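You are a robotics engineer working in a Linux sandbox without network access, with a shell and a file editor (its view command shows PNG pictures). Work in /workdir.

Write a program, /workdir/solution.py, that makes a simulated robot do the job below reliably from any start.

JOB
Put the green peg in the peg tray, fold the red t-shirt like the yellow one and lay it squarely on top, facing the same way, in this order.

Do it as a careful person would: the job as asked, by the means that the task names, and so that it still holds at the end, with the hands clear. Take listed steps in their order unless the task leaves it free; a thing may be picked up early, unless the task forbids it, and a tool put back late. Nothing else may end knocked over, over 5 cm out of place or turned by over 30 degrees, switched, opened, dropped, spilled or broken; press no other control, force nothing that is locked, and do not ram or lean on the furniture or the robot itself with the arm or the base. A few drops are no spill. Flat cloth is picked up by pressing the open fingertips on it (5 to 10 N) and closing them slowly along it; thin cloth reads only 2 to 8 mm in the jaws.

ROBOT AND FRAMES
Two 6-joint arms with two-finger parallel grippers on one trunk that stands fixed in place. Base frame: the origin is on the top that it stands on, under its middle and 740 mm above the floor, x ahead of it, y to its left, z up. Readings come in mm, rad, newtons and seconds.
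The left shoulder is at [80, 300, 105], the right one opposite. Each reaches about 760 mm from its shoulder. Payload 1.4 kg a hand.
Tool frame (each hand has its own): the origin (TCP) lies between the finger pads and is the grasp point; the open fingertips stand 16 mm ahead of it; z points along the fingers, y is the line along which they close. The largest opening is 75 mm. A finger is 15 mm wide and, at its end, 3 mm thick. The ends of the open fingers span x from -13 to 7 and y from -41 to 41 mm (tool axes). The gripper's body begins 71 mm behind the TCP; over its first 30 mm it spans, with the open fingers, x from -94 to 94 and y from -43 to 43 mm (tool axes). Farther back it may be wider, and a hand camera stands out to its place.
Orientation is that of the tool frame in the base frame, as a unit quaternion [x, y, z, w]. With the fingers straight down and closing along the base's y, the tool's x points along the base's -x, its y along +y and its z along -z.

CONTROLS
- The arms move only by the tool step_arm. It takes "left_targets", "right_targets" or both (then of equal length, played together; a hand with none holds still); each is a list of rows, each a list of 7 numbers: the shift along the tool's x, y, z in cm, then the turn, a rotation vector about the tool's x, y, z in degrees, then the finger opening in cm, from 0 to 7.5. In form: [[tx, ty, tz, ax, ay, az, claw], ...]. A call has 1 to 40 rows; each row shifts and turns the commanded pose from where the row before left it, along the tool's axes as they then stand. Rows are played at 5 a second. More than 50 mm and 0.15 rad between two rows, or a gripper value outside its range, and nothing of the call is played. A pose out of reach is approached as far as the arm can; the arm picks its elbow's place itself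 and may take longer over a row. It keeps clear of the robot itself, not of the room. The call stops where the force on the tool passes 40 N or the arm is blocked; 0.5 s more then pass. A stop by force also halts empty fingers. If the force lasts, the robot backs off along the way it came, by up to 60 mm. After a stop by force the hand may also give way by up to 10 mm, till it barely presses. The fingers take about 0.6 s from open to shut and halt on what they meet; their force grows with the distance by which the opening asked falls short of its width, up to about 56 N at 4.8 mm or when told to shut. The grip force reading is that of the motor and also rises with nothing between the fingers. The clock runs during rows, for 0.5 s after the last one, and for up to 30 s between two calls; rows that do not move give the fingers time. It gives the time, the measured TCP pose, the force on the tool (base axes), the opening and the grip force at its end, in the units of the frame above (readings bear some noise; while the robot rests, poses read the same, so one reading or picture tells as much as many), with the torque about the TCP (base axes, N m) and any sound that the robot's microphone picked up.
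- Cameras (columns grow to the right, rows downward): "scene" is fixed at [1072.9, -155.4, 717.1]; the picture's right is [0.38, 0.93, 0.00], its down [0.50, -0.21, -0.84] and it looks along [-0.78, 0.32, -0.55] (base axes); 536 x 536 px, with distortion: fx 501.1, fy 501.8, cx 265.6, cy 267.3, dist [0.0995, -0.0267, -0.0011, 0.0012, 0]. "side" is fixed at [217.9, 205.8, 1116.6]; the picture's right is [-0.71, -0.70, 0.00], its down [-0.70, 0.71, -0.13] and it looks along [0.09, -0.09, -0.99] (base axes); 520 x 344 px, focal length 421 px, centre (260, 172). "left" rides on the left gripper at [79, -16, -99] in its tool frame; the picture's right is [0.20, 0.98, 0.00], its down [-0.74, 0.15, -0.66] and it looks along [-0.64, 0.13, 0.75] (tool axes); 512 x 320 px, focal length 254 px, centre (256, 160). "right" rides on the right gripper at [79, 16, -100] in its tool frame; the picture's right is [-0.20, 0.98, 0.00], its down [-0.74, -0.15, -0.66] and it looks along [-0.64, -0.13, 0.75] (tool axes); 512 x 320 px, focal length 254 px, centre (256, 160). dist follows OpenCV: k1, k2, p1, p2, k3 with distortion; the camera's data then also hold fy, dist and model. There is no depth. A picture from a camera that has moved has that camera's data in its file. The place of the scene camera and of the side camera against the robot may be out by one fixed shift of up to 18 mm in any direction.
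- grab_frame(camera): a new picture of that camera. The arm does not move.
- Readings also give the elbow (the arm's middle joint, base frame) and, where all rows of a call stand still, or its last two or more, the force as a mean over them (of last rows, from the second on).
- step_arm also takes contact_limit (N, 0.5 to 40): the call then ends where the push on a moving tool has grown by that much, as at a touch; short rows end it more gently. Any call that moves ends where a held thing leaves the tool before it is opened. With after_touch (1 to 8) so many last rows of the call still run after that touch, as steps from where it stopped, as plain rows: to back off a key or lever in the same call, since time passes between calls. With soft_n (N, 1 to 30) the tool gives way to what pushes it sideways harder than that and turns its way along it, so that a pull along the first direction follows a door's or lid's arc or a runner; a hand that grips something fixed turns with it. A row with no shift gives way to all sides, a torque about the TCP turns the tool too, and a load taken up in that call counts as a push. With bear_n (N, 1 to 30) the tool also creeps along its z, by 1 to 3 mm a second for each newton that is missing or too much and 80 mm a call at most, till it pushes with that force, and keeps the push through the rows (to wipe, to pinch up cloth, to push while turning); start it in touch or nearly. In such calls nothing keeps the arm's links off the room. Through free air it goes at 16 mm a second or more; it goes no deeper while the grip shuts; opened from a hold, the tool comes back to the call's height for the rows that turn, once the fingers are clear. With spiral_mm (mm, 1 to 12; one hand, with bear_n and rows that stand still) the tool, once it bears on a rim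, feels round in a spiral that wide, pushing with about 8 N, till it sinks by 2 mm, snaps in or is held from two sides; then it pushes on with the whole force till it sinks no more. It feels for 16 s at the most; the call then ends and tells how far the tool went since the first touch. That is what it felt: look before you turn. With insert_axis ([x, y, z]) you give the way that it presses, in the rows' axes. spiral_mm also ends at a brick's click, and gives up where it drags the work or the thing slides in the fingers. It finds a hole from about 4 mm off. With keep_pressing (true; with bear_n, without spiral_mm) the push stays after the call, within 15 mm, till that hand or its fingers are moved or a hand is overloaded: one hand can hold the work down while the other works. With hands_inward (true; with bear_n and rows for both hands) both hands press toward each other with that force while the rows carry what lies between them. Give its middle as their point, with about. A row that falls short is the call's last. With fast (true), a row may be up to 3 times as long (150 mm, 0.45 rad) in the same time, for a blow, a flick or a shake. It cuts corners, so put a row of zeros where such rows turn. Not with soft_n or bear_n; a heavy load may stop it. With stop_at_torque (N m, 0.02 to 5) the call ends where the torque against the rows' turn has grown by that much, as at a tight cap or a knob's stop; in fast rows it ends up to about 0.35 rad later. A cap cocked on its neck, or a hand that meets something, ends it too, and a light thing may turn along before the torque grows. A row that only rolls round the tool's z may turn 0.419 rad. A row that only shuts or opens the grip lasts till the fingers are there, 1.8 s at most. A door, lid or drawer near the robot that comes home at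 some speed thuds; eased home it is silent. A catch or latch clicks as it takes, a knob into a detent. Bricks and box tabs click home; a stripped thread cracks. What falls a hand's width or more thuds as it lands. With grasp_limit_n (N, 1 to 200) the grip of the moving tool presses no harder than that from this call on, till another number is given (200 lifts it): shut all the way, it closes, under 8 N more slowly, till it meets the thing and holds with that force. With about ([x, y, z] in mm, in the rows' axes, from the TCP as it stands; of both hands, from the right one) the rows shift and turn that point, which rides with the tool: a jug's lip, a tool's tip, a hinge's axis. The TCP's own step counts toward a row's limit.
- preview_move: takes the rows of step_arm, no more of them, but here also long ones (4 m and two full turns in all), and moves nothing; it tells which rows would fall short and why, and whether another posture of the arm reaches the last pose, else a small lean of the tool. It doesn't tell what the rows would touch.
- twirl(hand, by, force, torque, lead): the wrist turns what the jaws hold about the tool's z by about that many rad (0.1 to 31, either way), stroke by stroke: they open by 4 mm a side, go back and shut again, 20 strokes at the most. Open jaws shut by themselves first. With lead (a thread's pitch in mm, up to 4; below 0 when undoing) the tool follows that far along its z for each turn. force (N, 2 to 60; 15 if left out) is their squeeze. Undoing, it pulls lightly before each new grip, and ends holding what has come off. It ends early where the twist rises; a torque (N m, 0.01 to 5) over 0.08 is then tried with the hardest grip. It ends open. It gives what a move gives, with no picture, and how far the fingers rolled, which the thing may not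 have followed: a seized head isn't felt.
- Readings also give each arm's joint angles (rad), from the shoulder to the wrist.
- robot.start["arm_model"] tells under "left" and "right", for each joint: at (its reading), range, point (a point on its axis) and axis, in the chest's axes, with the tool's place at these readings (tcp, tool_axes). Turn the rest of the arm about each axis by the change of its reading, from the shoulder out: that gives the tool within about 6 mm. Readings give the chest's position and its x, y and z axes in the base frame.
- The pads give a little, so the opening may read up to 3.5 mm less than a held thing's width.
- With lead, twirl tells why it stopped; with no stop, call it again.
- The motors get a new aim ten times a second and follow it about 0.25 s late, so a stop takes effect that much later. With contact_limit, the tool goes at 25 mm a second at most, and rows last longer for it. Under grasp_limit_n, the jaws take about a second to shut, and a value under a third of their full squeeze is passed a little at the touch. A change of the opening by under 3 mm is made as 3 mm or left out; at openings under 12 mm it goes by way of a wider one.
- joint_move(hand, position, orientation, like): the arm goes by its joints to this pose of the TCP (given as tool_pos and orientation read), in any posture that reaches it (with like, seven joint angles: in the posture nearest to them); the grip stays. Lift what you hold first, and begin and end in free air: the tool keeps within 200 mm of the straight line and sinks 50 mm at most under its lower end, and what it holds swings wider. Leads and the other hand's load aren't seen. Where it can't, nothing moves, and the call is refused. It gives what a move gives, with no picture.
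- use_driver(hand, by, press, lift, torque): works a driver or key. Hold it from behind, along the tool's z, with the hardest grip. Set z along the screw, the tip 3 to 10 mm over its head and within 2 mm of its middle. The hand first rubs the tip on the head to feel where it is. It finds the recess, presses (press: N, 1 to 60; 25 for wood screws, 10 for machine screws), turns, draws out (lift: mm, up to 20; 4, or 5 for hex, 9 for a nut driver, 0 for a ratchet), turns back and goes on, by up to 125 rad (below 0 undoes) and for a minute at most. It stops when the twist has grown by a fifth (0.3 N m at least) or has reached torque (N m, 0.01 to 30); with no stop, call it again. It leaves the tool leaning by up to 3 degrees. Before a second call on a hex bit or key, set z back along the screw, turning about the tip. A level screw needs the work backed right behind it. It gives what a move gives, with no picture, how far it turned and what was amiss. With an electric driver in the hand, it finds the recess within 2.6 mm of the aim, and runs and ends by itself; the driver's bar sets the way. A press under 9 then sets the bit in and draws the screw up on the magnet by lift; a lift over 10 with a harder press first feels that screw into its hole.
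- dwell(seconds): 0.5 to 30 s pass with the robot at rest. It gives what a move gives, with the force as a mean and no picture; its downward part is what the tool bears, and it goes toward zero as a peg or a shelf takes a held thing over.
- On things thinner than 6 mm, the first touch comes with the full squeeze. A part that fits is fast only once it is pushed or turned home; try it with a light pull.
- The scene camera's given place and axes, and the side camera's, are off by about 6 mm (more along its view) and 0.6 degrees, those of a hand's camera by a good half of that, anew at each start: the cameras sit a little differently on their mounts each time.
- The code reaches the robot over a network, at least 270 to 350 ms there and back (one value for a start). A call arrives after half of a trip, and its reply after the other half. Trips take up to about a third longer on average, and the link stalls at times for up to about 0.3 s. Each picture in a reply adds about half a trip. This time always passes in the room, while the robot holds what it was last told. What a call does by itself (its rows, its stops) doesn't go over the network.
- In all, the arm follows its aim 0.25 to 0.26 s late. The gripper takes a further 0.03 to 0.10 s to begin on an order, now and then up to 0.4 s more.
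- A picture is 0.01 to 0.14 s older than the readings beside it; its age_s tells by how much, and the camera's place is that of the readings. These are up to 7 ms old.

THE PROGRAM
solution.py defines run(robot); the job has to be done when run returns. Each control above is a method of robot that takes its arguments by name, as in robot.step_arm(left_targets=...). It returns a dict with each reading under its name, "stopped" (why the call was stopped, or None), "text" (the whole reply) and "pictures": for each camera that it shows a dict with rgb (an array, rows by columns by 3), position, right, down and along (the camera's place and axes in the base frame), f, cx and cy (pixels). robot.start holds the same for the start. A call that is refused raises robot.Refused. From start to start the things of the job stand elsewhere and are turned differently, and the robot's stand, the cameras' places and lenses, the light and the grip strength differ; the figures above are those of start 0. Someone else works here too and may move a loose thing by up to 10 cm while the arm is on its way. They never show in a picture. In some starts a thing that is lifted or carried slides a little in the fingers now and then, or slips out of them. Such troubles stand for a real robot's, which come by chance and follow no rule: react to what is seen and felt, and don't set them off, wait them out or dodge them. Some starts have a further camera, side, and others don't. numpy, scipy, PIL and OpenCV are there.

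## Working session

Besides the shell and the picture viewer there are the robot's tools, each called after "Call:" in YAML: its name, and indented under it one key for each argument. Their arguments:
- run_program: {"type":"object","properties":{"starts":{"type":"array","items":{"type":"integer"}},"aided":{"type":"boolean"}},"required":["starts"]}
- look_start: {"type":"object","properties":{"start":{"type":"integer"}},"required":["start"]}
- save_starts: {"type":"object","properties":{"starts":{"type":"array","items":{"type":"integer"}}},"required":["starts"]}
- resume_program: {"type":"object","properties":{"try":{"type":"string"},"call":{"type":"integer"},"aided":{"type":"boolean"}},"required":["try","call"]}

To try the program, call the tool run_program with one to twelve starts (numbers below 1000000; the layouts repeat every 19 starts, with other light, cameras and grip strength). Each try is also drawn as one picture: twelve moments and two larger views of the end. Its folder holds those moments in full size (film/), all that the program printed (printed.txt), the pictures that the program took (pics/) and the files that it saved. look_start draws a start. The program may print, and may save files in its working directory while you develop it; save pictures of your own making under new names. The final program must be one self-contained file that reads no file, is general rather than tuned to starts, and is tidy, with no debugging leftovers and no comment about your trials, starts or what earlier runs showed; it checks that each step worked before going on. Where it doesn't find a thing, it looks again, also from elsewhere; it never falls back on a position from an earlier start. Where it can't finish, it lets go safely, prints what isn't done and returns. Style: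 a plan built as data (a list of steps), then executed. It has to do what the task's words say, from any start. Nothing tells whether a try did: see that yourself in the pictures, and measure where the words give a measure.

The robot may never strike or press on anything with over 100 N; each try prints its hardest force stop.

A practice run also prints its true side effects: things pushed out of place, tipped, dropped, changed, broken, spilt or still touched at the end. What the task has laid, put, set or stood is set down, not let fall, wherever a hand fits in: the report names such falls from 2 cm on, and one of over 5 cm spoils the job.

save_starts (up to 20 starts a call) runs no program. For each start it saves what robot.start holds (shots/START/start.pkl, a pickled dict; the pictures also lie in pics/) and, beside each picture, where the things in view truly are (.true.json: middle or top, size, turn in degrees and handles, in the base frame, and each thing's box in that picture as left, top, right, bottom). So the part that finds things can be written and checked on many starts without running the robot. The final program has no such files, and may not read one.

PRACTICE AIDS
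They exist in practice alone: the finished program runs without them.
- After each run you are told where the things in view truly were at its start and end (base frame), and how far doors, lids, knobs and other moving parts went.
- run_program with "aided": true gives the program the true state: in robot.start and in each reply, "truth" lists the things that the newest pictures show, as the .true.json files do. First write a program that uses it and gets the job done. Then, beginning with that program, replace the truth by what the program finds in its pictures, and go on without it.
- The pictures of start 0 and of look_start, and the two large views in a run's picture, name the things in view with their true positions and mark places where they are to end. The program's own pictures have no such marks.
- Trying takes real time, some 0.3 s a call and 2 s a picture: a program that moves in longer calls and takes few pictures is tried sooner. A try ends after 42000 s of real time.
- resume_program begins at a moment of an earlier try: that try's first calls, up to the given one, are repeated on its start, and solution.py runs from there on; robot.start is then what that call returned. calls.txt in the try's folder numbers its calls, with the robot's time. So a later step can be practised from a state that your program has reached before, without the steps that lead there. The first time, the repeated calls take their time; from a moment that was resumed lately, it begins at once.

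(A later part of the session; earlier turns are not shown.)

View /workdir/dev/o.png

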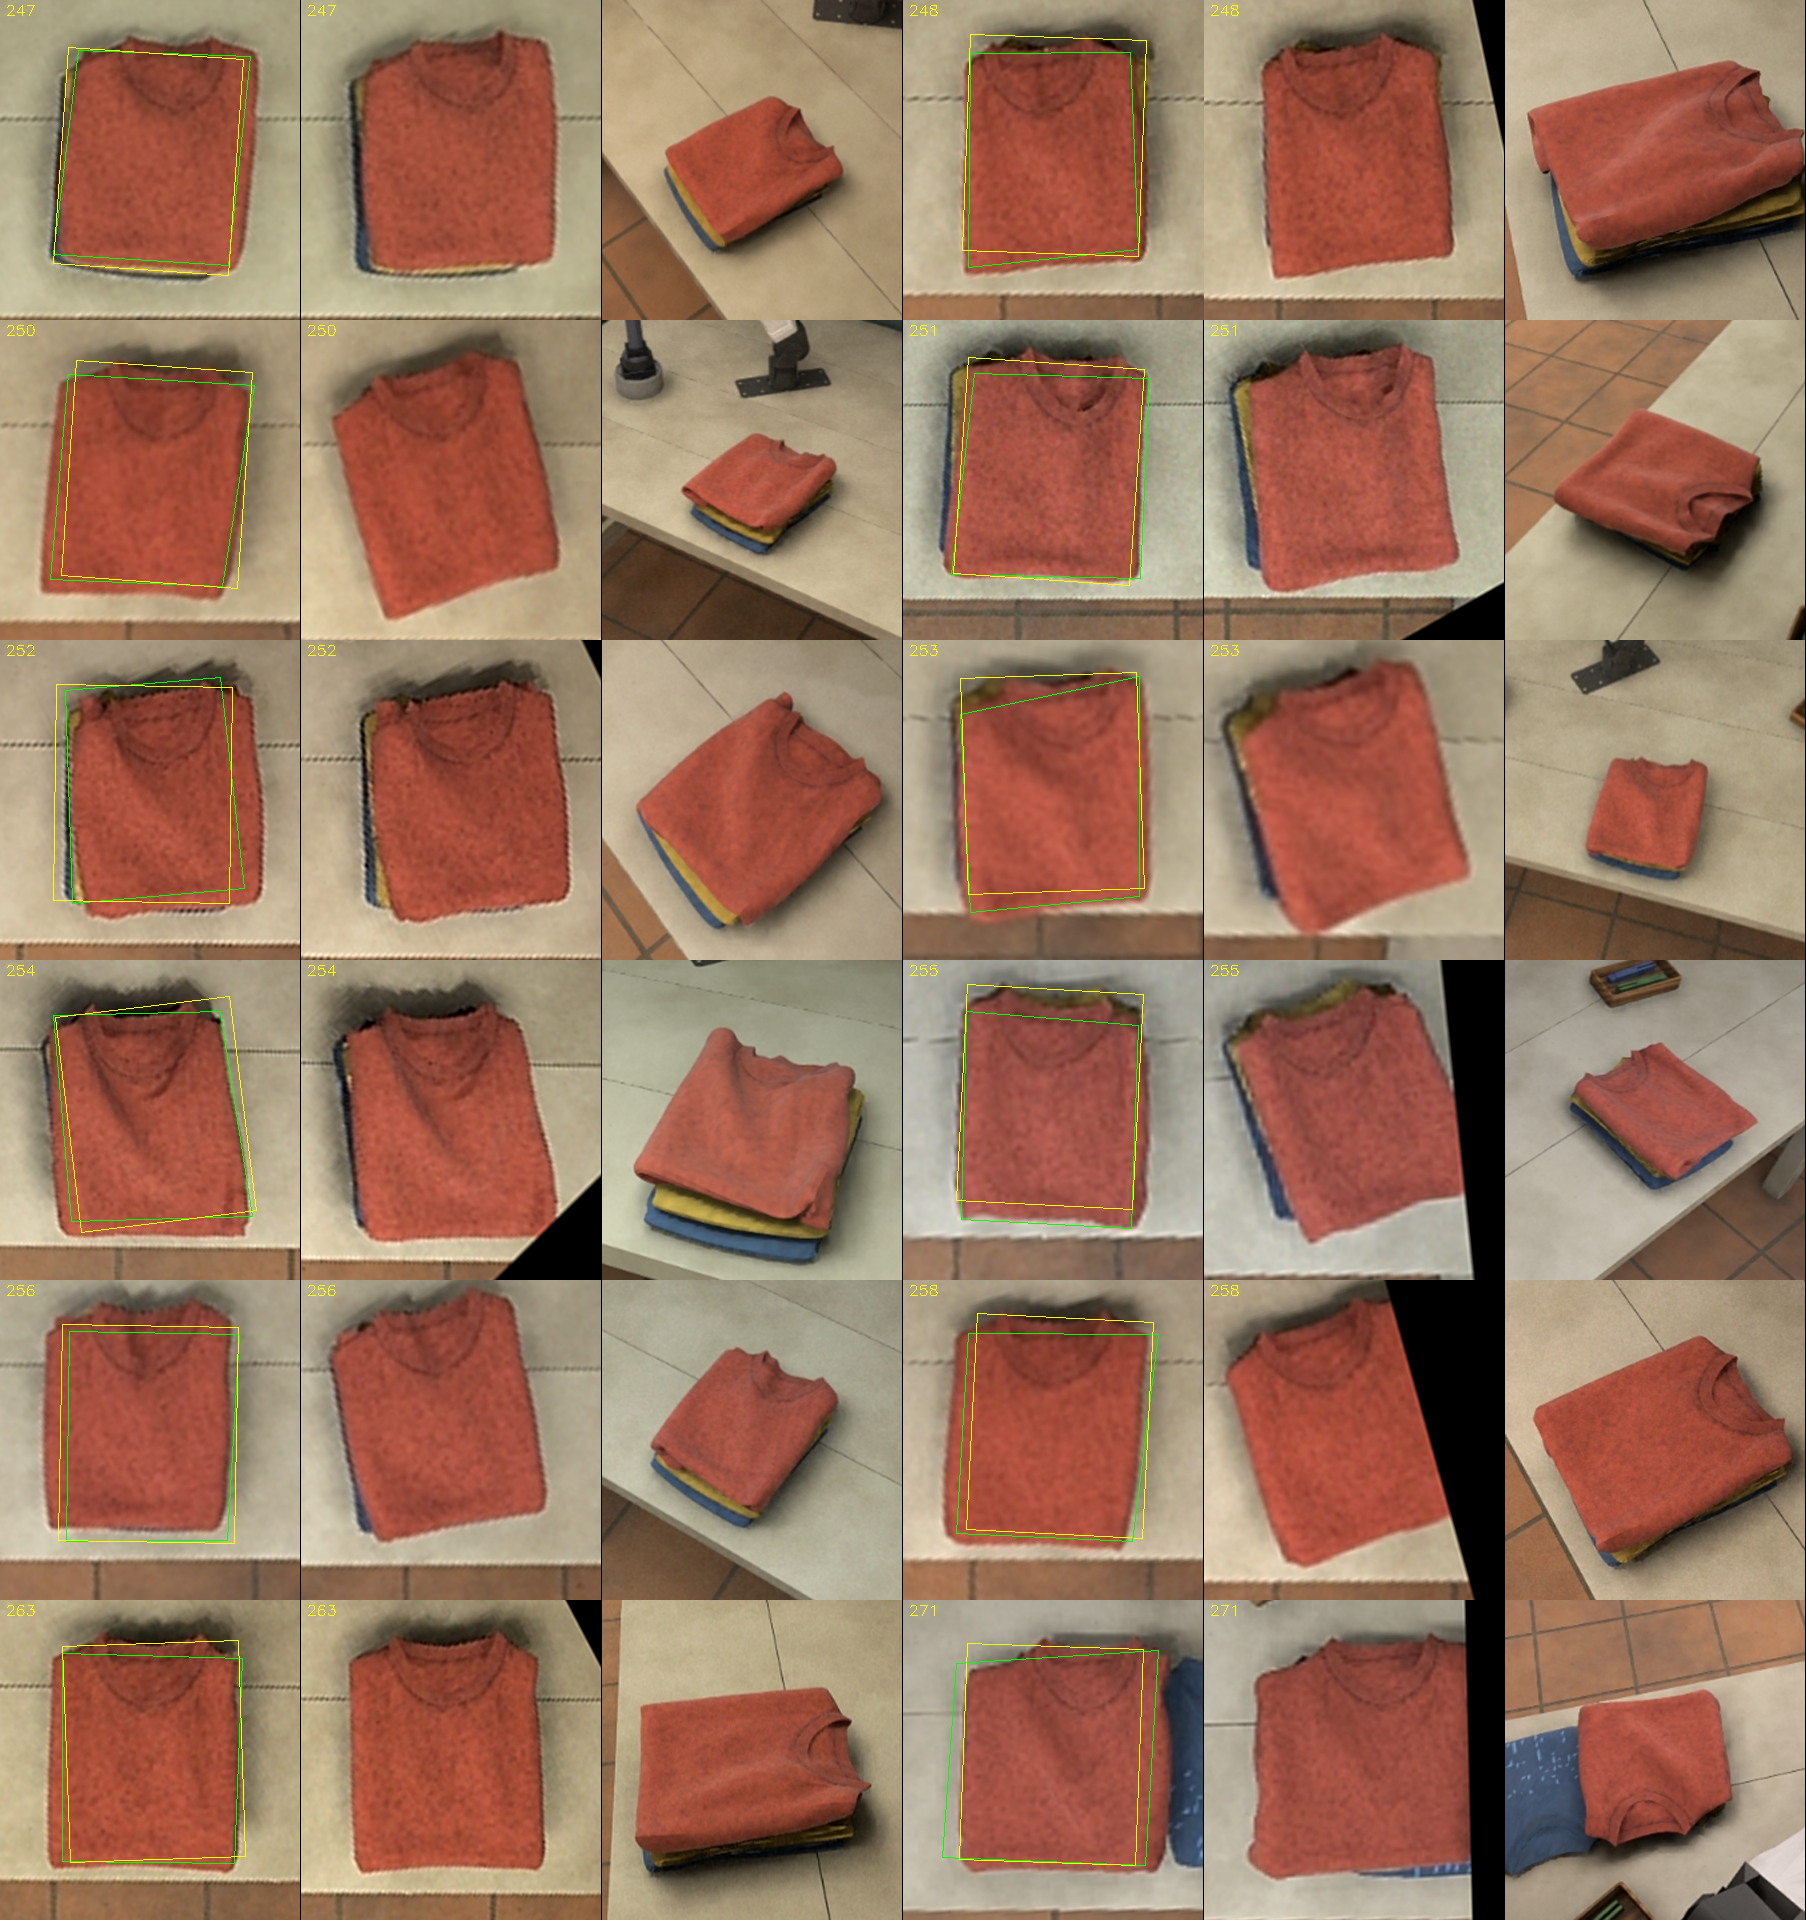

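```bash
cd /workdir; cat src/1_kin.py src/2_arms.py
```

```text
"""Put the green peg in its tray, then fold the red t-shirt and lay it on the pile.

Lengths are in mm.  All places are in the table's frame: the base frame turned so that ALONG runs
along the table's front edge, toward the pile, and INWARD away from that edge.  A hand's place is
that of its fingertips.
"""
import contextlib
import itertools
import math
import re
from collections import namedtuple

import cv2
import numpy as np
from scipy import ndimage
from scipy.spatial.transform import Rotation

# ---------------------------------------------------------------------------------- geometry

ALONG, INWARD, UP = np.eye(3)
FLAT = np.array([1.0, 1.0, 0.0])


def at(x, y, z=0.0):
    return np.array([x, y, z], float)


def length(vector):
    return float(np.linalg.norm(vector))


def unit(vector):
    return vector / max(length(vector), 1e-9)


def toward(angle):
    return at(math.cos(angle), math.sin(angle))


def bearing(vector):
    return math.atan2(vector[1], vector[0])


def left_of(vector):
    return at(-vector[1], vector[0])


def turned(angle):
    return np.column_stack([toward(angle), left_of(toward(angle)), UP])


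def wrapped(angle, period=2 * math.pi):
    return (angle + period / 2) % period - period / 2


# -------------------------------------------------------------------------------- kinematics

HANDS = ("left", "right")
MOUNT_ANGLE = math.pi / 4
TO_TABLE = turned(-MOUNT_ANGLE)
FOOT = {"left": TO_TABLE @ at(60, 300), "right": TO_TABLE @ at(60, -300)}
POLE = unit(TO_TABLE @ at(-0.28, 0, 1))
TIP = at(-3, 0, 16)
SHOULDER_OUT, SHOULDER_UP, UPPER_ARM, FOREARM, FOREARM_BEND = 20.0, 105.0, 264.0, 252.2, 0.2402
WRIST, HAND, CRANK = 74.0, 166.3 + TIP[2], 44.0 + TIP[0]
LOW = np.array([-2.5 - MOUNT_ANGLE, -1.53, 0.30, -1.535, -1.535, -2.059])
HIGH = np.array([2.5 - MOUNT_ANGLE, 2.05, 3.05, 1.535, 1.535, 2.059])
SPARE = np.array([0.1, 0.1, 0.1, 0.1, 0.1, 0.06])
PARKED = {"left": np.array([0.55, -0.55, 1.9, 1.0, 0, 0]), "right": np.array([-1.45, -0.45, 1.8, 1.0, 0, 0])}
OVER_FLOOR = {"left": np.array([-1.7, 0.98, 0.75, 1.05, 0.7, 1.8]), "right": np.array([-0.9, 0.35, 1.35, 1.35, 0, 0])}

# Balls that cover a hand (tool axes) and, after them, the links behind it.
HAND_BALLS = np.array([[79, 0, -99], [30, 0, -120], [-44, 0, -105], [-70, 0, -88], [-20, 0, -45], [-44, 0, -166]]) - TIP
RADII = np.array([24, 18, 50, 40, 28, 45, 40, 48, 40, 42, 45, 55, 45.0])


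def chain(hand, joints):
    """Fingertip places, tool axes and covering balls for rows of (pan, shoulder, elbow, pitch, yaw, roll)."""
    pan, lift, bend, pitch, yaw, roll = np.atleast_2d(joints).T[:, :, None]
    out, side = np.cos(pan) * ALONG + np.sin(pan) * INWARD, np.cos(pan) * INWARD - np.sin(pan) * ALONG

    def ray(angle):
        return np.sin(angle) * out + np.cos(angle) * UP

    shoulder = FOOT[hand] + SHOULDER_UP * UP + SHOULDER_OUT * out
    elbow = shoulder + UPPER_ARM * ray(lift)
    wrist = elbow + FOREARM * ray(lift + bend - FOREARM_BEND)
    link, belly = ray(lift + bend + pitch), ray(lift + bend + pitch + math.pi / 2)
    knuckle = wrist + WRIST * link
    z, flank = np.cos(yaw) * link + np.sin(yaw) * side, np.cos(yaw) * side - np.sin(yaw) * link
    x, y = np.cos(roll) * belly + np.sin(roll) * flank, np.cos(roll) * flank - np.sin(roll) * belly
    tips, axes = knuckle + HAND * z + CRANK * x, np.stack([x, y, z], 2)
    links = [knuckle - 55 * belly, wrist, wrist - 35 * belly, (2 * wrist + elbow) / 3, (wrist + 2 * elbow) / 3,
             elbow, (elbow + shoulder) / 2]
    balls = np.concatenate([tips[:, None] + np.einsum("nij,kj->nki", axes, HAND_BALLS), np.stack(links, 1)], 1)
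    return tips, axes, balls


def pose_of(hand, joints):
    tips, axes, _ = chain(hand, joints)
    return tips[0], axes[0]


def reach_with(hand, tip, wrists):
    """Joints that bring the fingertips to tip with each row of (slope, yaw, roll), and the spans they need."""
    slope, yaw, roll = wrists.T
    ahead = WRIST + HAND * np.cos(yaw) - CRANK * np.sin(roll) * np.sin(yaw)
    aside = HAND * np.sin(yaw) + CRANK * np.sin(roll) * np.cos(yaw)
    offset = (tip - FOOT[hand]) * FLAT
    swing = np.arcsin(np.clip(aside / max(length(offset), 1.0), -0.99, 0.99))
    out = length(offset) * np.cos(swing) - SHOULDER_OUT - ahead * np.sin(slope) - CRANK * np.cos(roll) * np.cos(slope)
    up = tip[2] - SHOULDER_UP - ahead * np.cos(slope) + CRANK * np.cos(roll) * np.sin(slope)
    span = np.hypot(out, up)
    cosine = np.clip((span ** 2 - UPPER_ARM ** 2 - FOREARM ** 2) / (2 * UPPER_ARM * FOREARM), -0.999, 0.9999)
    bend = np.arccos(cosine) + FOREARM_BEND
    lift = np.arctan2(out, up) - np.arctan2(FOREARM * np.sqrt(1 - cosine ** 2), UPPER_ARM + FOREARM * cosine)
    return np.stack([bearing(offset) - swing, lift, bend, slope - lift - bend, yaw, roll], 1), span


def joints_for(hand, tip, axes):
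    x, _, z = axes.T
    out = unit((tip - HAND * z - CRANK * x - FOOT[hand]) * FLAT)
    slope = wrapped(math.atan2(z @ out, z[2]) - 2.5) + 2.5
    belly = math.cos(slope) * out - math.sin(slope) * UP
    yaw = math.asin(np.clip(z @ left_of(out), -1, 1))
    roll = math.atan2(x @ np.cross(z, belly), x @ belly)
    return reach_with(hand, tip, np.array([[slope, yaw, roll]]))[0][0]


# A hand's goal: where its fingertips go, and wishes (line in the tool, its direction, weight) for its attitude.
Goal = namedtuple("Goal", "tip wishes")
CLOSING, FINGERS = np.eye(3)[1:]


def gripping(tip, closing, pointing=-UP):
    """The goal with the fingers pointing that way and both fingertips level on the line of closing."""
    return Goal(tip, [(CLOSING, closing, at(4, 4, 30)), (FINGERS, unit(pointing), 2.0)])


def excess(values, softness):
    """The values' positive parts, with the kink at zero rounded off."""
    return softness * np.logaddexp(0, values / softness)


class Planner:
    """Finds postures that meet the hands' goals, clear of the robot itself and of the boxes on the table.

    Postures hold the joints' true angles: their readings plus the arm's offsets.
    """

    def __init__(self):
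        self.boxes, self.offsets = [], {hand: np.zeros(6) for hand in HANDS}

    def strain(self, hand, goal, wrists):
        """How far each candidate wrist misses the wishes, the joint ranges and the room it needs; and its balls."""
        joints, span = reach_with(hand, goal.tip, wrists)
        readings = joints - self.offsets[hand]
        axes, balls = chain(hand, joints)[1], chain(hand, readings)[2]
        terms = [weight * (axes @ line - direction) for line, direction, weight in goal.wishes]
        terms.append(0.6 * excess(span - 499, 1.2)[:, None])
        terms.append(60 * excess(np.maximum(LOW + SPARE - readings, readings - HIGH + SPARE), 0.008))
        girth = np.interp(balls[:, :, 2], (130, 190), (78, 62))
        overlaps = [RADII + 5 - balls[:, :, 2], RADII + girth - np.linalg.norm(np.cross(balls, POLE), axis=2)]
        for other, foot in FOOT.items():
            count = 6 if other == hand else 9
            overlaps.append(RADII[:count] + 82 - np.linalg.norm((balls[:, :count] - foot) * FLAT, axis=2))
        for box in self.boxes:
            local = (balls[:, :9] - box.centre * FLAT) @ turned(box.angle)
            outside = np.abs(local) - at(*np.divide(box.size, 2), box.centre[2])
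            overlaps.append(RADII[:9] + 5 - np.linalg.norm(np.maximum(0, outside), axis=2))
        return np.concatenate(terms + [0.3 * excess(overlap, 1.2) for overlap in overlaps], 1), balls

    def solve(self, goals, start, idle=None, keep=0.25):
        """The posture near start that best meets the hands' goals, and its remaining strain."""
        first = np.concatenate([[start[hand][1:4].sum(), *start[hand][4:]] for hand in goals])
        count = len(first)
        resting = [chain(hand, joints - self.offsets[hand])[2] for hand, joints in (idle or {}).items()]

        def residuals(wrists):
            terms, bodies = [keep * (wrists - first)], list(resting)
            for index, (hand, goal) in enumerate(goals.items()):
                term, balls = self.strain(hand, goal, wrists[:, 3 * index:3 * index + 3])
                terms.append(term)
                bodies.append(balls)
            if len(bodies) == 2:
                gaps = np.linalg.norm(bodies[0][:, :, None] - bodies[1][:, None], axis=3) - RADII[:, None] - RADII
                terms.append(0.15 * excess(34 - gaps, 2.0).reshape(len(wrists), -1))
            return np.concatenate(terms, 1)

        wrists, probes = first, np.vstack([np.zeros(count), 1e-5 * np.eye(count)])
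        for _ in range(40):
            rows = residuals(wrists + probes)
            slopes = (rows[1:] - rows[0]) / 1e-5
            steps = [np.linalg.solve(slopes @ slopes.T + damping * np.eye(count), slopes @ rows[0]) for damping in (0.3, 10, 300)]
            trials = np.array([wrists] + [wrists - part * step * min(1, 0.3 / (np.abs(step).max() + 1e-9))
                                          for step in steps for part in (1, 0.4, 0.1)])
            costs = (residuals(trials) ** 2).sum(1)
            wrists = trials[costs.argmin()]
            if costs.min() > costs[0] - 1e-3:
                break
        posture = {hand: reach_with(hand, goal.tip, wrists[None, 3 * index:3 * index + 3])[0][0]
                   for index, (hand, goal) in enumerate(goals.items())}
        return posture, float((residuals(wrists[None])[0, count:] ** 2).sum())

    def solve_afresh(self, hand, goal):
        """One arm's best joints for a goal, from whichever way round the wrist gets there."""
        slope = 2.9 - max(0.0, goal.tip[2] - 100) / 250
        seeds = reach_with(hand, goal.tip, np.array([[slope, 0, roll] for roll in (-1.4, 0, 1.4)]))[0]
        return min((self.solve({hand: goal}, {hand: seed}, keep=0.02) for seed in seeds), key=lambda found: found[1])[0][hand]


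# ------------------------------------------------------------------------------------ motion

FRICTION = np.radians([0.45, 0.8, 0.9, 2.2, 2.0, 1.3])
SAG = np.radians([0, 0.3, -0.2, 0.6, 0, 0])
STIFFNESS = 1000.0 * np.array([80, 80, 80, 10, 10, 10])
FULL_STEP, FULL_TURN, MOST_ROWS, WATCHED_ROWS = 46.0, 0.14, 40, 14
CLEAR_HEIGHT, HOLDING = 115.0, 0.7

# A stretch of motion: postures to pass, the finger opening at its end, and the longest step of a row.
Leg = namedtuple("Leg", "postures opening step rows", defaults=(FULL_STEP, 1))


class Setback(Exception):
    """A step did not go as planned; the scene has to be looked at again."""


class Unseen(Setback):
    """A thing does not show in the pictures; it has to be looked for from other places."""


class Stuck(Setback):
    """Another go at the step would not help."""


def pressing(posture, force):
    """The aim at which the soft joints make the fingertips bear straight down with force."""
    aims = {}
    for hand, joints in posture.items():
        heights = chain(hand, joints + np.vstack([np.zeros(6), 1e-4 * np.eye(6)]))[0][:, 2]
        levers = (heights[1:] - heights[0]) / 1e-4
        aims[hand] = joints - force * levers / STIFFNESS
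    return aims


def paced(aims, leg):
    """Poses along the joint aims, for each hand, spaced evenly and no farther apart than the leg allows."""
    knots = np.arange(len(aims))
    fine = np.linspace(0, knots[-1], 16 * knots[-1] + 1)

    def between(hand, places):
        joints = np.array([aim[hand] for aim in aims])
        return chain(hand, np.stack([np.interp(places, knots, column) for column in joints.T], 1))[:2]

    effort = np.full(len(fine) - 1, 1e-6)
    for hand in aims[0]:
        tips, axes = between(hand, fine)
        turns = np.arccos(np.clip((np.einsum("nij,nij->n", axes[1:], axes[:-1]) - 1) / 2, -1, 1))
        shifts = np.linalg.norm(np.diff(tips, axis=0), axis=1)
        effort = np.maximum(effort, np.maximum(shifts / leg.step, turns / (FULL_TURN * max(1, leg.step / FULL_STEP))))
    total = np.concatenate([[0], np.cumsum(effort)])
    marks = np.linspace(0, total[-1], max(math.ceil(total[-1]), leg.rows) + 1)[1:]
    return {hand: list(zip(*between(hand, np.interp(marks, total, fine)))) for hand in aims[0]}


def rejoining(pose, step):
    """Two steps that lead from a pose to one of a path."""
    turn = Rotation.from_matrix(pose[1].T @ step[1]).as_rotvec()
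    return [(pose[0] + part * (step[0] - pose[0]), pose[1] @ Rotation.from_rotvec(part * turn).as_matrix(), step[2])
            for part in (1 / 3, 2 / 3)]


class Arms(Planner):
    """Plays the arms' moves, aiming each joint ahead by what its friction holds back and its reading is off."""

    def __init__(self, robot):
        super().__init__()
        self.robot, self.reading, self.astray = robot, robot.start, set()
        self.aim = {hand: self.read_pose(hand) for hand in HANDS}
        self.claw = {hand: min(75.0, self.opening(hand)) for hand in HANDS}
        self.lead = {hand: np.array([FRICTION - SAG, -FRICTION - SAG]) for hand in HANDS}

    def read_pose(self, hand):
        axes = TO_TABLE @ Rotation.from_quat(self.reading[hand + "_orientation"]).as_matrix()
        return TO_TABLE @ self.reading[hand + "_tool_pos"] + axes @ TIP, axes

    def pose(self, hand):
        return pose_of(hand, self.posture([hand])[hand])

    def opening(self, hand):
        return self.reading[hand + "_opening"]

    def posture(self, hands=HANDS):
        return {hand: joints_for(hand, *self.read_pose(hand)) + self.offsets[hand] for hand in hands}

    def true_up(self, hand, twist):
        """Put it down to the wrist's joints that the hand truly stands turned by twist, a rotation vector."""
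        axes = chain(hand, self.posture([hand])[hand] + np.vstack([np.zeros(6), 1e-4 * np.eye(6)[3:]]))[1]
        spins = Rotation.from_matrix(axes[1:] @ axes[0].T).as_rotvec() / 1e-4
        change = np.concatenate([np.zeros(3), np.linalg.solve(spins.T, twist)])
        self.offsets[hand] += change
        self.lead[hand] -= change

    def through(self, posture, stations, idle=None):
        """The postures that meet each station's goals in turn, from posture on, and their mean strain."""
        if idle is None:
            idle = self.posture([hand for hand in HANDS if hand not in posture])
        postures, total = [], 0.0
        for goals in stations:
            posture, cost = self.solve(goals, posture, idle)
            postures.append(posture)
            total += cost
        return postures, total / len(stations)

    def shifted(self, posture, shift):
        """The posture with the fingertips moved by shift (one for all, or one a hand) in the same attitude."""
        goals = {}
        for hand, joints in posture.items():
            tip, axes = pose_of(hand, joints)
            goals[hand] = Goal(tip + (shift[hand] if isinstance(shift, dict) else shift),
                               [(CLOSING, axes[:, 1], at(8, 8, 30)), (FINGERS, axes[:, 2], 4.0)])
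        return self.through(posture, [goals])[0][0]

    def raised(self, posture, height=CLEAR_HEIGHT):
        return self.shifted(posture, {hand: UP * max(0.0, height - pose_of(hand, joints)[0][2])
                                      for hand, joints in posture.items()})

    def travel(self, posture, opening):
        """Go to posture from above, over everything on the table."""
        way = [self.raised(self.posture(posture)), self.raised(posture), self.shifted(posture, 12 * UP)]
        self.move([Leg(way[:1], None), Leg(way[1:], opening), Leg([posture], opening, 12)], learn=True)

    def park(self):
        if any(np.abs(joints - PARKED[hand]).max() > 0.15 for hand, joints in self.posture().items()):
            self.move([Leg([self.raised(self.posture()), PARKED], None)])

    def move(self, legs, learn=False, **options):
        """Play the legs.  With learn, they end in free air: note how far the joints trail their aims there.

        After a call that broke off, that tells where the aim has got to instead.
        """
        hands = list(legs[0].postures[0])
        posture = self.posture(hands)
        aims = [{hand: joints_for(hand, *self.aim[hand]) for hand in hands}]
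        lead = {hand: aims[0][hand] - posture[hand] for hand in hands}
        run_up = {hand: np.zeros(6) for hand in hands}
        claw, paths = dict(self.claw), {hand: [] for hand in hands}
        for leg in legs:
            aims = aims[-1:]
            for following in leg.postures:
                for hand in hands:
                    change = following[hand] - posture[hand]
                    run_up[hand] = change + np.where(change * run_up[hand] >= 0, run_up[hand], 0)
                    lead[hand] = np.select([change > 0.002, change < -0.002], self.lead[hand], lead[hand])
                posture = following
                aims.append({hand: np.clip(posture[hand] + lead[hand], LOW + 0.01, HIGH - 0.01) for hand in hands})
            for hand, poses in paced(aims, leg).items():
                openings = np.linspace(claw[hand], claw[hand] if leg.opening is None else leg.opening, len(poses) + 1)
                paths[hand] += [(*pose, opening) for pose, opening in zip(poses, openings[1:])]
                claw[hand] = openings[-1]
        self.play(paths, fast=any(leg.step > FULL_STEP for leg in legs), **options)
        for hand, joints in self.posture(hands if learn else []).items():
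            if hand in self.astray:
                self.aim[hand], self.astray = pose_of(hand, joints + lead[hand]), self.astray - {hand}
                continue
            for known, moved in zip(self.lead[hand], (run_up[hand] > 0.03, run_up[hand] < -0.03)):
                known[moved] += 0.6 * np.clip(aims[-1][hand] - joints - known, -FRICTION, FRICTION)[moved]

    def rows(self, hand, path):
        rows = []
        for tip, axes, opening in path:
            last_tip, last_axes = self.aim[hand]
            shift = last_axes.T @ (tip - axes @ TIP - last_tip) + TIP
            turn = Rotation.from_matrix(last_axes.T @ axes).as_rotvec(degrees=True)
            rows.append([*(shift / 10).tolist(), *turn.tolist(), float(opening) / 10])
            self.aim[hand], self.claw[hand] = (tip, axes), opening
        return rows

    def play(self, paths, most=MOST_ROWS, **options):
        """Play each hand's poses in calls of at most so many rows; a thing that only shifts in the fingers does not end them."""
        while any(paths.values()):
            count = max(map(len, paths.values()))
            done = math.ceil(count / math.ceil(count / most))
            rows = {hand + "_targets": self.rows(hand, path[:done]) for hand, path in paths.items()}
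            try:
                self.reading = self.robot.step_arm(**rows, **options)
            except self.robot.Refused as refusal:
                self.reading = dict(self.robot.dwell(seconds=0.5), stopped=str(refusal))
            stopped = self.reading["stopped"]
            if stopped or "out of reach" in self.reading["text"]:
                self.aim.update({hand: self.read_pose(hand) for hand in paths})
                shifted = re.search(r"row (\d+).*left the tool", stopped or "")
                if not shifted or min(map(self.opening, paths)) < HOLDING:
                    self.astray |= set(paths)
                    raise Setback(stopped or "a pose was out of reach")
                done = int(shifted[1]) - 1
            paths = {hand: path[done:] for hand, path in paths.items()}
            if stopped:
                paths = {hand: rejoining(self.aim[hand], path[0]) + path for hand, path in paths.items()}
```

```bash
cd /workdir; cat src/3_see.py src/4_work.py
```

```text
# ------------------------------------------------------------------------------------ vision

CELL, GRID_CORNER, GRID_SHAPE = 2.0, at(-230, -500), (390, 620)

# Colours as (least hue, greatest hue, least saturation), measured against the bare table.
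HUES = {"red": (-35, 25, 0.27), "brown": (22, 62, 0.17), "yellow": (58, 100, 0.21), "green": (100, 178, 0.13),
        "blue": (190, 280, 0.17)}
TRAY_COLOURS = ("brown", "blue", "green")
COLLAR, NECKLINE = 57.0, 40.0

# A rectangular thing: the middle of its top, the bearing of its length, and (length, width).
Box = namedtuple("Box", "centre angle size")


def cell_of(point):
    return np.round((point - GRID_CORNER)[..., :2] / CELL).astype(int)


def place_of(cells):
    return GRID_CORNER + CELL * np.asarray(cells, float) @ np.eye(2, 3)


GRID = place_of(np.dstack(np.indices(GRID_SHAPE)[::-1]))


def window(field, point, half):
    """The part of a map that lies within half cells of point; zero beyond the map."""
    column, row = cell_of(point)
    return cv2.warpAffine(field, np.float32([[1, 0, half - column], [0, 1, half - row]]), (2 * half + 1,) * 2)


class View:
    """A picture, with what is needed to lay it out as a map of the table."""

    def __init__(self, camera, picture, arms, white=np.array([0.06, 0.16, 5.0]), shift=0.0):
        self.picture = picture
        self.position = TO_TABLE @ picture["position"] + shift
        self.axes = TO_TABLE @ np.column_stack([picture[name] for name in ("right", "down", "along")])
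        if camera in HANDS:
            (read_tip, read_axes), (tip, axes) = arms.read_pose(camera), arms.pose(camera)
            self.position, self.axes = tip + axes @ read_axes.T @ (self.position - read_tip), axes @ read_axes.T @ self.axes
        logs = np.log(cv2.GaussianBlur(np.float32(picture["rgb"]), (0, 0), 0.7) + 4)
        self.tones = np.dstack([logs[..., 0] - logs[..., 1], logs[..., 1] - logs[..., 2], logs.mean(2)])
        self.clear = self.unhidden(camera, arms)
        self.white = self.table_tone(white)

    def pixels(self, points):
        x, y, depth = np.moveaxis((points - self.position) @ self.axes, -1, 0)
        x, y = x / np.maximum(depth, 1), y / np.maximum(depth, 1)
        if "dist" in self.picture:
            k1, k2, p1, p2, k3 = self.picture["dist"]
            square = np.minimum(x * x + y * y, 1.5)
            gain = 1 + square * (k1 + square * (k2 + square * k3))
            x, y = (x * gain + 2 * p1 * x * y + p2 * (square + 2 * x * x),
                    y * gain + 2 * p2 * x * y + p1 * (square + 2 * y * y))
        focal = self.picture["f"]
        pixels = np.stack([self.picture["cx"] + focal * x, self.picture["cy"] + self.picture.get("fy", focal) * y], -1)
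        return np.where(depth[..., None] > 1, np.clip(pixels - 0.5, -5000, 5000), -5000).astype(np.float32)

    def rays(self, pixels):
        """The lines of sight through pixels, the lens's distortion aside."""
        rays = (pixels - (self.picture["cx"], self.picture["cy"])) / self.picture["f"] @ self.axes[:, :2].T + self.axes[:, 2]
        return rays / np.linalg.norm(rays, axis=-1, keepdims=True)

    def unhidden(self, camera, arms):
        """Which pixels the robot itself does not cover."""
        clear = np.ones(self.tones.shape[:2], np.uint8)
        balls = [(height * POLE, 45 if height < 40 else 16) for height in range(20, 900, 20)]
        for hand, joints in arms.posture().items():
            tip, axes = arms.pose(hand)
            if hand == camera:
                gap = arms.opening(hand) / 2
                solids = [[(x, side * y, z) for z, xs, ys in ((3, (-13, 13), (gap - 3, gap + 7)),
                                                              (-40, (-20, 22), (gap - 3, gap + 22)),
                                                              (-75, (-20, 22), (gap - 3, gap + 27)))
                           for x in xs for y in ys] for side in (-1, 1)]
                solids.append([(x, y, z) for x in (-60, 14) for y in (-52, 52) for z in (-70, -95)])
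                for solid in solids:
                    cv2.fillConvexPoly(clear, cv2.convexHull(np.int32(self.pixels(tip + solid @ axes.T))), 0)
            else:
                balls += list(zip(chain(hand, joints)[2][0], RADII))
                balls += [(tip + axes @ at(0, side * arms.opening(hand) / 2, -20), 20) for side in (-1, 1)]
            balls += [(FOOT[hand] + height * UP, 55) for height in (30, 100, 170)]
        rays = self.rays(np.dstack(np.indices(clear.shape)[::-1, 1::3, 1::3]))
        centres, radii = (np.array(column) for column in zip(*balls))
        tangents = np.sqrt(np.maximum(1, ((centres - self.position) ** 2).sum(1) - (radii + 12) ** 2))
        free = np.uint8((rays @ (centres - self.position).T < tangents).all(2))
        return clear * cv2.resize(free, clear.shape[::-1], interpolation=cv2.INTER_NEAREST)

    def twist(self):
        """The small turn of the camera that sets the room's straight edges square to the table; zero if few show."""
        gray = cv2.resize(cv2.cvtColor(self.picture["rgb"], cv2.COLOR_RGB2GRAY), None, None, 2, 2, cv2.INTER_CUBIC)
        lines = cv2.createLineSegmentDetector().detect(cv2.createCLAHE(4, (6, 4)).apply(cv2.GaussianBlur(gray, (0, 0), 1.5)))[0]
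        ends = np.reshape([] if lines is None else lines, (-1, 2, 2)) / 2 + 0.25
        columns, rows = np.int32(ends.mean(1) - 0.5).T
        spans = np.linalg.norm(ends[:, 0] - ends[:, 1], axis=1) * self.clear[rows, columns]
        rays, spans, twist = self.rays(ends[spans > 22]), spans[spans > 22], np.zeros(3)
        planes = np.cross(rays[:, 0], rays[:, 1])
        planes /= np.linalg.norm(planes, axis=1, keepdims=True)
        for slack in np.geomspace(0.12, 0.015, 25):
            normals = planes @ Rotation.from_rotvec(twist).as_matrix().T
            runs = np.eye(3)[np.abs(normals[:, :2]).argmin(1)]
            errors, slopes = (normals * runs).sum(1), np.cross(normals, runs)
            weighted = slopes.T * (spans / 50) ** 1.5 / (1 + (errors / slack) ** 2) ** 2
            twist -= np.linalg.solve(weighted @ slopes + 0.01 * np.eye(3), weighted @ errors + 0.01 * twist)
        return twist * ((np.abs(errors) < 0.015).sum() > 10 + 0.5 * len(errors))

    def sample(self, height):
        """The tones on the level plane at height, and where they are known."""
        pixels = self.pixels(GRID + height * UP)
        return cv2.remap(self.tones, pixels, None, cv2.INTER_LINEAR), cv2.remap(self.clear, pixels, None, cv2.INTER_NEAREST)

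    def table_tone(self, usual):
        """The tone of the bare table, or the usual one where too little of it shows."""
        tones, known = self.sample(0)
        pale = tones[(known > 0) & (np.abs(tones[..., 0]) < 0.25) & (np.abs(tones[..., 1] - 0.12) < 0.32)
                     & (np.abs(GRID[..., 1] + 80) < 250)]
        return np.median(pale[pale[:, 2] >= np.median(pale[:, 2])], 0) if len(pale) > 400 else usual

    def map(self, colours, height):
        """Evidence for the colours on the plane at height: 1 where seen, -1 where not, 0 where unknown."""
        tones, known = self.sample(height)
        a, b, _ = np.moveaxis(tones - self.white, -1, 0)
        hue, saturation = (np.degrees(np.arctan2(b, a)) + 60) % 360 - 60, np.hypot(a, b)
        strength = np.max([saturation / least * ((hue > low) & (hue < high))
                           for low, high, least in map(HUES.get, colours)], 0)
        return np.float32(np.clip(4 * (strength - 1), -1, 1) * known)

    def collar(self, near, up, reach):
        """The middle of the collar's round seams near a point, and how clearly they show (0 to 1)."""
        angles, steps = np.linspace(-1.3, 1.3, 60), np.arange(-reach, reach + 1, CELL)
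        arc = np.outer(-np.cos(angles), up) + np.outer(np.sin(angles), left_of(up))
        centres = (near + steps[:, None, None] * up + steps[:, None] * left_of(up)).reshape(-1, 3)
        distance = length(near - self.position)
        light = cv2.GaussianBlur(self.tones[..., 2], (0, 0), 0.7 * self.picture["f"] / distance)
        red = np.float32(self.clear * (self.tones[..., 0] - self.white[0] > HUES["red"][2]))

        def ring(image, radius):
            values = cv2.remap(image, self.pixels(centres[:, None] + radius * arc), None, cv2.INTER_LINEAR)
            return ndimage.uniform_filter1d(values, 5, axis=1)

        def seam(radius):
            flanks = np.array([[ring(light, radius + give + side) - ring(light, radius + give) for give in (-2, 0, 2)]
                               for side in (-5, 5)])
            darker = (flanks.min(0) - 0.3 * np.ptp(flanks, axis=0)).max(0)
            return (np.clip(darker / 0.05, -0.3, 1) * ring(red, radius + 6)).mean(1)

        scores = 0.6 * seam(COLLAR) + 0.4 * seam(NECKLINE) if distance < 500 else seam(COLLAR)
        scores = ndimage.gaussian_filter(scores.reshape(len(steps), -1), 0.7).ravel()
        best = (scores - 0.1 * ((centres - near) ** 2).sum(1) / reach ** 2).argmax()
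        return centres[best], float(scores[best])

    def front_edge(self):
        """How far inward the table's front edge lies: where the bare top ends."""
        tones, known = self.sample(0)
        a, b, light = np.moveaxis(tones - self.white, -1, 0)
        bare = known * np.where((np.hypot(a, b) < 0.1) & (light > -0.45), 1.0, -1.0)
        rise = np.cumsum(bare[:, np.abs(GRID[0, :, 0] - 300) < 450].sum(1))
        sharpness = rise[20:] - 2 * rise[10:-10] + rise[:-20]
        return GRID[10 + sharpness[:GRID_SHAPE[0] // 3].argmax(), 0, 1] + CELL / 2


def agreement(field, pattern):
    """How well pattern agrees with field (-1 to 1), for each shift from the middle of field."""
    pattern = np.float32(pattern)
    overlap = cv2.matchTemplate(np.abs(field), np.abs(pattern), cv2.TM_CCORR)
    return cv2.matchTemplate(field, pattern, cv2.TM_CCORR) / (overlap + 0.05 * np.abs(pattern).sum() + 1e-6)


def peak(scores, slack):
    """The shift with the best score, and that score; shifts beyond slack count for less."""
    shifts = CELL * (np.dstack(np.indices(scores.shape)[::-1]) - len(scores) // 2)
    best = np.unravel_index((scores - 0.02 * (shifts ** 2).sum(2) / slack ** 2).argmax(), scores.shape)
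    return at(*shifts[best]), float(scores[best])


def fit_shape(field, corners, centre, angles, reach, slack=60.0, margin=12.0):
    """Where near centre, and at which of the angles, a polygon best matches a map; and how well."""
    half = int((np.linalg.norm(corners, axis=1).max() + margin) / CELL) + 2
    part, best = window(field, centre, half + int(reach / CELL)), None
    for angle in angles:
        inside = np.zeros((2 * half + 1,) * 2, np.uint8)
        cv2.fillPoly(inside, [np.int32(16 * (corners @ turned(angle)[:2, :2].T / CELL + half))], 1, shift=4)
        within = inside * np.where(ndimage.distance_transform_edt(inside) * CELL <= margin, 1.0, 0.15)
        around = (inside - 1.0) * (ndimage.distance_transform_edt(1 - inside) * CELL <= margin)
        shift, score = peak((agreement(part, within) + agreement(part, around)) / 2, slack)
        if best is None or score > best[2]:
            best = (place_of(cell_of(centre)) + shift + centre[2] * UP, angle, score)
    return best


def corners_of(size):
    return np.array([[1, 1], [-1, 1], [-1, -1], [1, -1]]) * np.divide(size, 2)


def blobs(field, least_area):
    """The outlines of the patches in a map, largest first; hidden cells count as the nearest known ones."""
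    gap, nearest = ndimage.distance_transform_edt(field == 0, return_indices=True)
    mask = np.uint8((field[tuple(nearest)] > 0) & (gap < 25))
    mask = cv2.morphologyEx(cv2.morphologyEx(mask, cv2.MORPH_CLOSE, np.ones((3, 3))), cv2.MORPH_OPEN, np.ones((3, 3)))
    contours = sorted(cv2.findContours(mask, cv2.RETR_EXTERNAL, cv2.CHAIN_APPROX_NONE)[0], key=cv2.contourArea, reverse=True)
    return [evenly(place_of(contour[:, 0])) for contour in contours if cv2.contourArea(contour) * CELL ** 2 >= least_area]


def evenly(outline):
    """The closed outline, smoothed, with one point to a millimetre; it runs clockwise."""
    outline = ndimage.uniform_filter1d(outline, 3, axis=0, mode="wrap")
    arcs = np.concatenate([[0], np.cumsum(np.linalg.norm(outline - np.roll(outline, -1, 0), axis=1))])
    return np.column_stack([np.interp(np.arange(arcs[-1]), arcs[:-1], column, period=arcs[-1]) for column in outline.T])


def stretch(outline, point, start, end):
    """The part of an outline from start to end millimetres on from point, which count clockwise."""
    nearest = np.linalg.norm(outline - point, axis=1).argmin()
    return outline[(nearest + np.arange(start, end, np.sign(end - start))) % len(outline)]


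def line_through(points):
    """A point on the line that most of the points lie on, and its direction from the first to the last."""
    dx, dy, x, y = cv2.fitLine(np.float32(points[:, :2]), cv2.DIST_L1, 0, 0.01, 0.01).ravel()
    return at(x, y), at(dx, dy) * np.sign(at(dx, dy) @ (points[-1] - points[0]) or 1)


def crossing(outline, point, direction):
    """Where the line from point in a direction last leaves an outline."""
    aside = np.abs((outline - point) @ left_of(direction))
    return point + direction * ((outline[aside < aside.min() + 3] - point) @ direction).max()


def box_round(outline, height=0.0):
    centre, size, degrees = cv2.minAreaRect(np.float32(outline[:, :2]))
    angle = math.radians(degrees) + (math.pi / 2 if size[1] > size[0] else 0)
    return Box(at(*centre, height), wrapped(angle, math.pi), (max(size), min(size)))


def farthest(outline, direction):
    """The end of an outline in a direction."""
    extent = outline @ unit(direction)
    ends = outline[extent > extent.max() - 3]
    return ends[np.linalg.norm(ends - outline[extent.argmax()], axis=1) < 25].mean(0)


def inward_at(outline, point, radius=45):
    """The direction from a point on an outline into the shape."""
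    near = stretch(outline, point, -radius, radius)
    return unit(6 * left_of(unit(near[0] - near[-1])) + near.mean(0) - point)


# ------------------------------------------------------------------------- looking and taking

HOVER, PRESS = 42.0, 5.0
LOOKOUTS = (-0.6, -1.4, -2.0)

# Where the fingers go down: their middle, the line along which they close, their opening, the step to a fuller hold,
# the least thickness that counts as one, how far the hand moves while they close, so that one finger can stay where
# it is, the way they should point, and the tool axes found for it.
Pinch = namedtuple("Pinch", "point closing opening deeper least sweep pointing axes",
                   defaults=(0, np.zeros(3), 1.8, np.zeros(3), -UP, None))

# A place for each hand, with the turn since the pinch and the way the fingers point.  With a hinge, the hand may
# only swing about that line of the cloth.
Station = namedtuple("Station", "places turn pointing hinge", defaults=(0.0, -UP, None))


def attitude(closing, pointing):
    tilt = np.cross(-UP, unit(pointing))
    upright = np.column_stack([left_of(closing), closing, -UP])
    return Rotation.from_rotvec(unit(tilt) * math.asin(min(1.0, length(tilt)))).as_matrix() @ upright


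def goal_at(station, hand, pinch, miss):
    turn = turned(station.turn)
    wishes = list(zip(np.eye(3), attitude(turn @ pinch.closing, station.pointing).T, (1, 1, 1.5)))
    if station.hinge is not None:
        wishes.append((station.hinge @ pinch.axes, turn @ station.hinge, 3))
    return Goal(station.places[hand] + miss, wishes)


class Bench:
    """The robot at its table: looks at it, and takes hold of things where the hand cameras see them.

    The overview is the picture of a fixed camera.  A hand's miss is what has to be added to a place in the overview
    for that hand to get there.
    """

    def __init__(self, robot):
        self.robot, self.arms = robot, Arms(robot)
        self.whites = {camera: View(camera, picture, self.arms).white
                       for camera, picture in robot.start["pictures"].items()}
        self.fixed = [camera for camera in ("side", "scene") if camera in self.whites]
        self.offset, self.views, self.edge = np.zeros(3), [], None
        self.misses = {hand: np.zeros(3) for hand in HANDS}
        self.pinches, self.deeper, self.posture, self.pending, self.taken = {}, {}, {}, [], None

    def grab(self, camera):
        picture = self.robot.grab_frame(camera=camera)["pictures"][camera]
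        view = View(camera, picture, self.arms, self.whites[camera], self.offset * (camera == self.fixed[0]))
        self.whites[camera] = view.white
        return view

    def blindness(self, camera):
        """How much of the table's front part a fixed camera does not see, and a little more for a slanted view."""
        view = self.grab(camera)
        return 0.08 * view.axes[2, 2] - view.sample(0)[1][(np.abs(GRID - at(280, -205)) < (240, 145, 1)).all(2)].mean()

    def get_bearings(self):
        """Tell from the floor's lines how the wrists truly stand, and choose the fixed camera for the overview."""
        self.arms.travel(OVER_FLOOR, 75)
        for hand in HANDS:
            self.arms.true_up(hand, self.grab(hand).twist())
        self.arms.park()
        self.fixed = sorted(self.fixed, key=self.blindness)

    def look(self, all_round=False):
        """Take a new overview with the arms out of the way; all round, other pictures fill in what it does not show."""
        arms, others = self.arms, []
        if not self.views:
            self.get_bearings()
        arms.park()
        for angle in LOOKOUTS if all_round else ():
            goal = gripping(FOOT["left"] + 270 * toward(angle) + 220 * UP, left_of(toward(angle)))
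            arms.travel({"left": arms.solve_afresh("left", goal)}, 0)
            others.append(self.grab("left"))
        arms.park()
        self.views = [self.grab(camera) for camera in self.fixed[:1 + all_round]] + others
        self.edge = self.views[0].front_edge()

    def map(self, colours, height, views=None):
        """The map from the first of the views that sees each cell; without views, of what lies on the table."""
        field = np.zeros(GRID_SHAPE, np.float32)
        for view in views or self.views:
            field = np.where(field == 0, view.map(colours, height), field)
        return np.where(GRID[..., 1] < self.edge - (35 if views else 0), np.float32(0 if views else -1), field)

    def find_box(self, colours, height, sizes):
        """The patch of these colours whose length and width lie within sizes."""
        for views in [self.views] + [[view] for view in self.views[1:]]:
            field = self.map(colours, height, views) * (GRID[..., 1] > self.edge)
            for outline in blobs(field, 0.5 * sizes[0][0] * sizes[1][0]):
                box = box_round(outline, height)
                if all(low <= side <= high for side, (low, high) in zip(box.size, sizes)):
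                    angles = box.angle + np.radians(np.arange(-6, 7, 1.5))
                    return Box(*fit_shape(field, corners_of(box.size), box.centre, angles, 10)[:2], box.size)
        raise Unseen("nothing %s of the right size is in view" % colours[0])

    def find_again(self, view, colours, box, slack=25.0):
        """The box as a hand camera sees it from close by."""
        centre, angle, score = fit_shape(self.map(colours, box.centre[2], [view]), corners_of(box.size), box.centre,
                                         box.angle + np.radians(np.arange(-12, 13, 2)), 50, slack)
        if score < 0.5:
            raise Setback("the %s thing is not where it was" % colours[0])
        return Box(centre, angle, box.size)

    def cloth(self, height=3.0):
        outlines = blobs(self.map(["red"], height), 8000)
        if not outlines:
            raise Unseen("the red t-shirt is not in view")
        return outlines[0]

    def displacement(self, seen, colour, height, point, known):
        """How far from its place in the overview a hand camera's map shows the colour around point."""
        half, reach, known = 70, 22, CELL * np.round(known * FLAT / CELL)
        spread = cv2.getGaussianKernel(2 * half + 1, 50 / CELL)
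        shift, score = peak(agreement(window(self.map([colour], height, self.views[:1]), point, half + reach),
                                      window(seen, point + known, half) * (spread @ spread.T)), 18.0)
        if score < 0.6:
            raise Setback("the %s t-shirt is not where it was" % colour)
        return known - shift

    def miss(self, hand, view, point, height):
        """The hand's miss at a point on the cloth.  A slanted view counts for little along its line of sight."""
        known, ray = self.misses[hand] * FLAT, point - view.position
        change = self.displacement(self.map(["red"], height, [view]), "red", height, point, known) - known
        doubt = 1 / (1 + (1.3 * ray[2] / length(ray * FLAT)) ** 4)
        return known + change - doubt * (change @ unit(ray * FLAT)) * unit(ray * FLAT)

    def stance(self, pinches, route=(), ways=(1, -1)):
        """The posture for the pinches, and the pinches with the hands the way round that also suits the route."""
        arms, options, best = self.arms, [], None
        for hand, pinch in pinches.items():
            goals = [gripping(pinch.point, way * pinch.closing, pinch.pointing) for way in ways]
            options.append([(hand, goal, arms.solve_afresh(hand, goal)) for goal in goals])
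        stations = [station for leg in route for station in leg.postures][1::2]
        for choice in itertools.product(*options):
            goals = {hand: goal for hand, goal, _ in choice}
            posture = arms.through({hand: joints for hand, _, joints in choice}, [goals])[0][0]
            (posture,), cost = arms.through(posture, [goals])
            chosen = {hand: pinch._replace(closing=goals[hand].wishes[0][1], axes=pose_of(hand, posture[hand])[1])
                      for hand, pinch in pinches.items()}
            cost = 3 * cost + 0.1 * sum(joints[5] ** 2 for joints in posture.values())
            if stations and (best is None or cost < best[0]):
                cost += 2 * arms.through(posture, [{hand: goal_at(one, hand, pinch, 0) for hand, pinch in chosen.items()}
                                                   for one in stations])[1]
            if best is None or cost < best[0]:
                best = cost, posture, chosen
        return best[1:]

    def line_up(self, posture, height, aside=None):
        """Hover over the pinches, or aside from them, and find each hand's miss there.  Returns the hands' views."""
        arms, opening = self.arms, max(pinch.opening for pinch in self.pinches.values())
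        arms.travel(arms.shifted(posture, {hand: self.misses[hand] + HOVER * UP + (aside or {}).get(hand, 0)
                                           for hand in posture}), opening)
        views = {hand: self.grab(hand) for hand in posture}
        self.misses.update({hand: self.miss(hand, view, self.pinches[hand].point, height) for hand, view in views.items()})
        return views

    def settle(self, posture, opening):
        """Bring the fingertips to just over the posture, correcting for where the joints come to rest."""
        arms = self.arms
        for height in (30, 20):
            arms.move([Leg([arms.shifted(posture, height * UP)], opening, 12)], learn=True)
            if all(length((arms.pose(hand)[0] - pose_of(hand, joints)[0]) * FLAT) < 3 for hand, joints in posture.items()):
                break

    def touch(self, posture, opening, force):
        """Set the fingertips down on the posture's places, bearing with force."""
        arms = self.arms
        arms.travel(arms.shifted(posture, 45 * UP), opening)
        arms.move([Leg([arms.shifted(posture, 20 * UP)], None, 13), Leg([posture], None, 7),
                   Leg([pressing(posture, force)], None, 9)])

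    def pinch(self, posture):
        """Press the open fingertips on the cloth and close them along it.  A slight hold is undone and taken deeper."""
        arms, opening = self.arms, max(pinch.opening for pinch in self.pinches.values())
        self.deeper = {hand: np.zeros(3) for hand in posture}
        for goes_left in (2, 1, 0):
            spot = arms.shifted(posture, {hand: self.misses[hand] + self.deeper[hand] for hand in posture})
            closed = arms.shifted(spot, {hand: pinch.sweep for hand, pinch in self.pinches.items()})
            self.settle(spot, opening)
            arms.move([Leg([arms.shifted(spot, 8 * UP)], opening, 14), Leg([spot], opening, 9),
                       Leg([pressing(spot, PRESS)], opening, 16), Leg([pressing(arms.shifted(closed, -5 * UP), PRESS)], 0, rows=4)])
            slight = [hand for hand, pinch in self.pinches.items() if arms.opening(hand) < pinch.least]
            if not slight or not goes_left:
                break
            arms.move([Leg([pressing(spot, PRESS)], opening, rows=4), Leg([arms.shifted(spot, 18 * UP)], opening, 16)])
            self.deeper.update({hand: self.deeper[hand] + self.pinches[hand].deeper for hand in slight})
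        if min(map(arms.opening, self.pinches)) < HOLDING:
            raise Setback("the fingers caught no cloth")
        self.posture, self.taken = closed, arms.shifted(closed, 15 * UP)
        self.pending = [Leg([arms.shifted(closed, 10 * UP)], 0)]

    def take(self, pinches, route, height=3.0):
        """Pinch the cloth so that it can be led along the route."""
        posture, self.pinches = self.stance(pinches, route)
        self.line_up(posture, height)
        self.pinch(posture)

    def lead(self, route):
        """Take the hands along the route's stations."""
        legs, self.pending = self.pending, []
        for leg in route:
            stations = [{hand: goal_at(station, hand, pinch, self.misses[hand] + turned(station.turn) @ self.deeper[hand])
                         for hand, pinch in self.pinches.items()} for station in leg.postures]
            legs.append(leg._replace(postures=self.arms.through(self.posture, stations)[0]))
            self.posture = legs[-1].postures[-1]
        self.arms.move(legs, most=WATCHED_ROWS)
        if route[-1].opening == 0 and min(map(self.arms.opening, self.pinches)) < HOLDING:
            raise Setback("the cloth slipped from the fingers")

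    def release(self, last, opening, brush=np.zeros(3)):
        """Open the fingers at the last station, moving along brush, draw them back lengthwise and lift them away."""
        middle, self.taken = sum(last.places.values()) / len(last.places), None
        fingers = {hand: pose_of(hand, joints)[1][:, 2] for hand, joints in self.posture.items()}

        def moved(shift, back=0, apart=0):
            return last._replace(places={hand: place + shift - back * fingers[hand]
                                         + unit(place - middle) * max(0, apart - length(place - middle))
                                         for hand, place in last.places.items()})

        try:
            self.lead([Leg([moved(0.4 * brush + UP)], opening, rows=2), Leg([moved(brush + 12 * UP)], opening, 25),
                       Leg([moved(brush + 14 * UP, 45), moved(brush + 55 * UP, 55, 120)], opening)])
        except Setback:
            self.let_go()

    def let_go(self):
        """Open the hands and lift them clear.  What they hold up in the air is first set down where it was taken."""
        arms, taken, self.taken = self.arms, self.taken, None
        tips = [arms.pose(hand)[0] for hand in taken or () if arms.opening(hand) > HOLDING]
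        if any(tip[2] > 50 or tip[1] < self.edge + 30 for tip in tips):
            with contextlib.suppress(Setback):
                arms.travel(taken, None)
        posture = arms.posture()
        arms.move([Leg([arms.shifted(posture, 2 * UP)], 40, rows=3), Leg([arms.raised(posture)], 40, 30)],
                  learn=True, grasp_limit_n=200)
```

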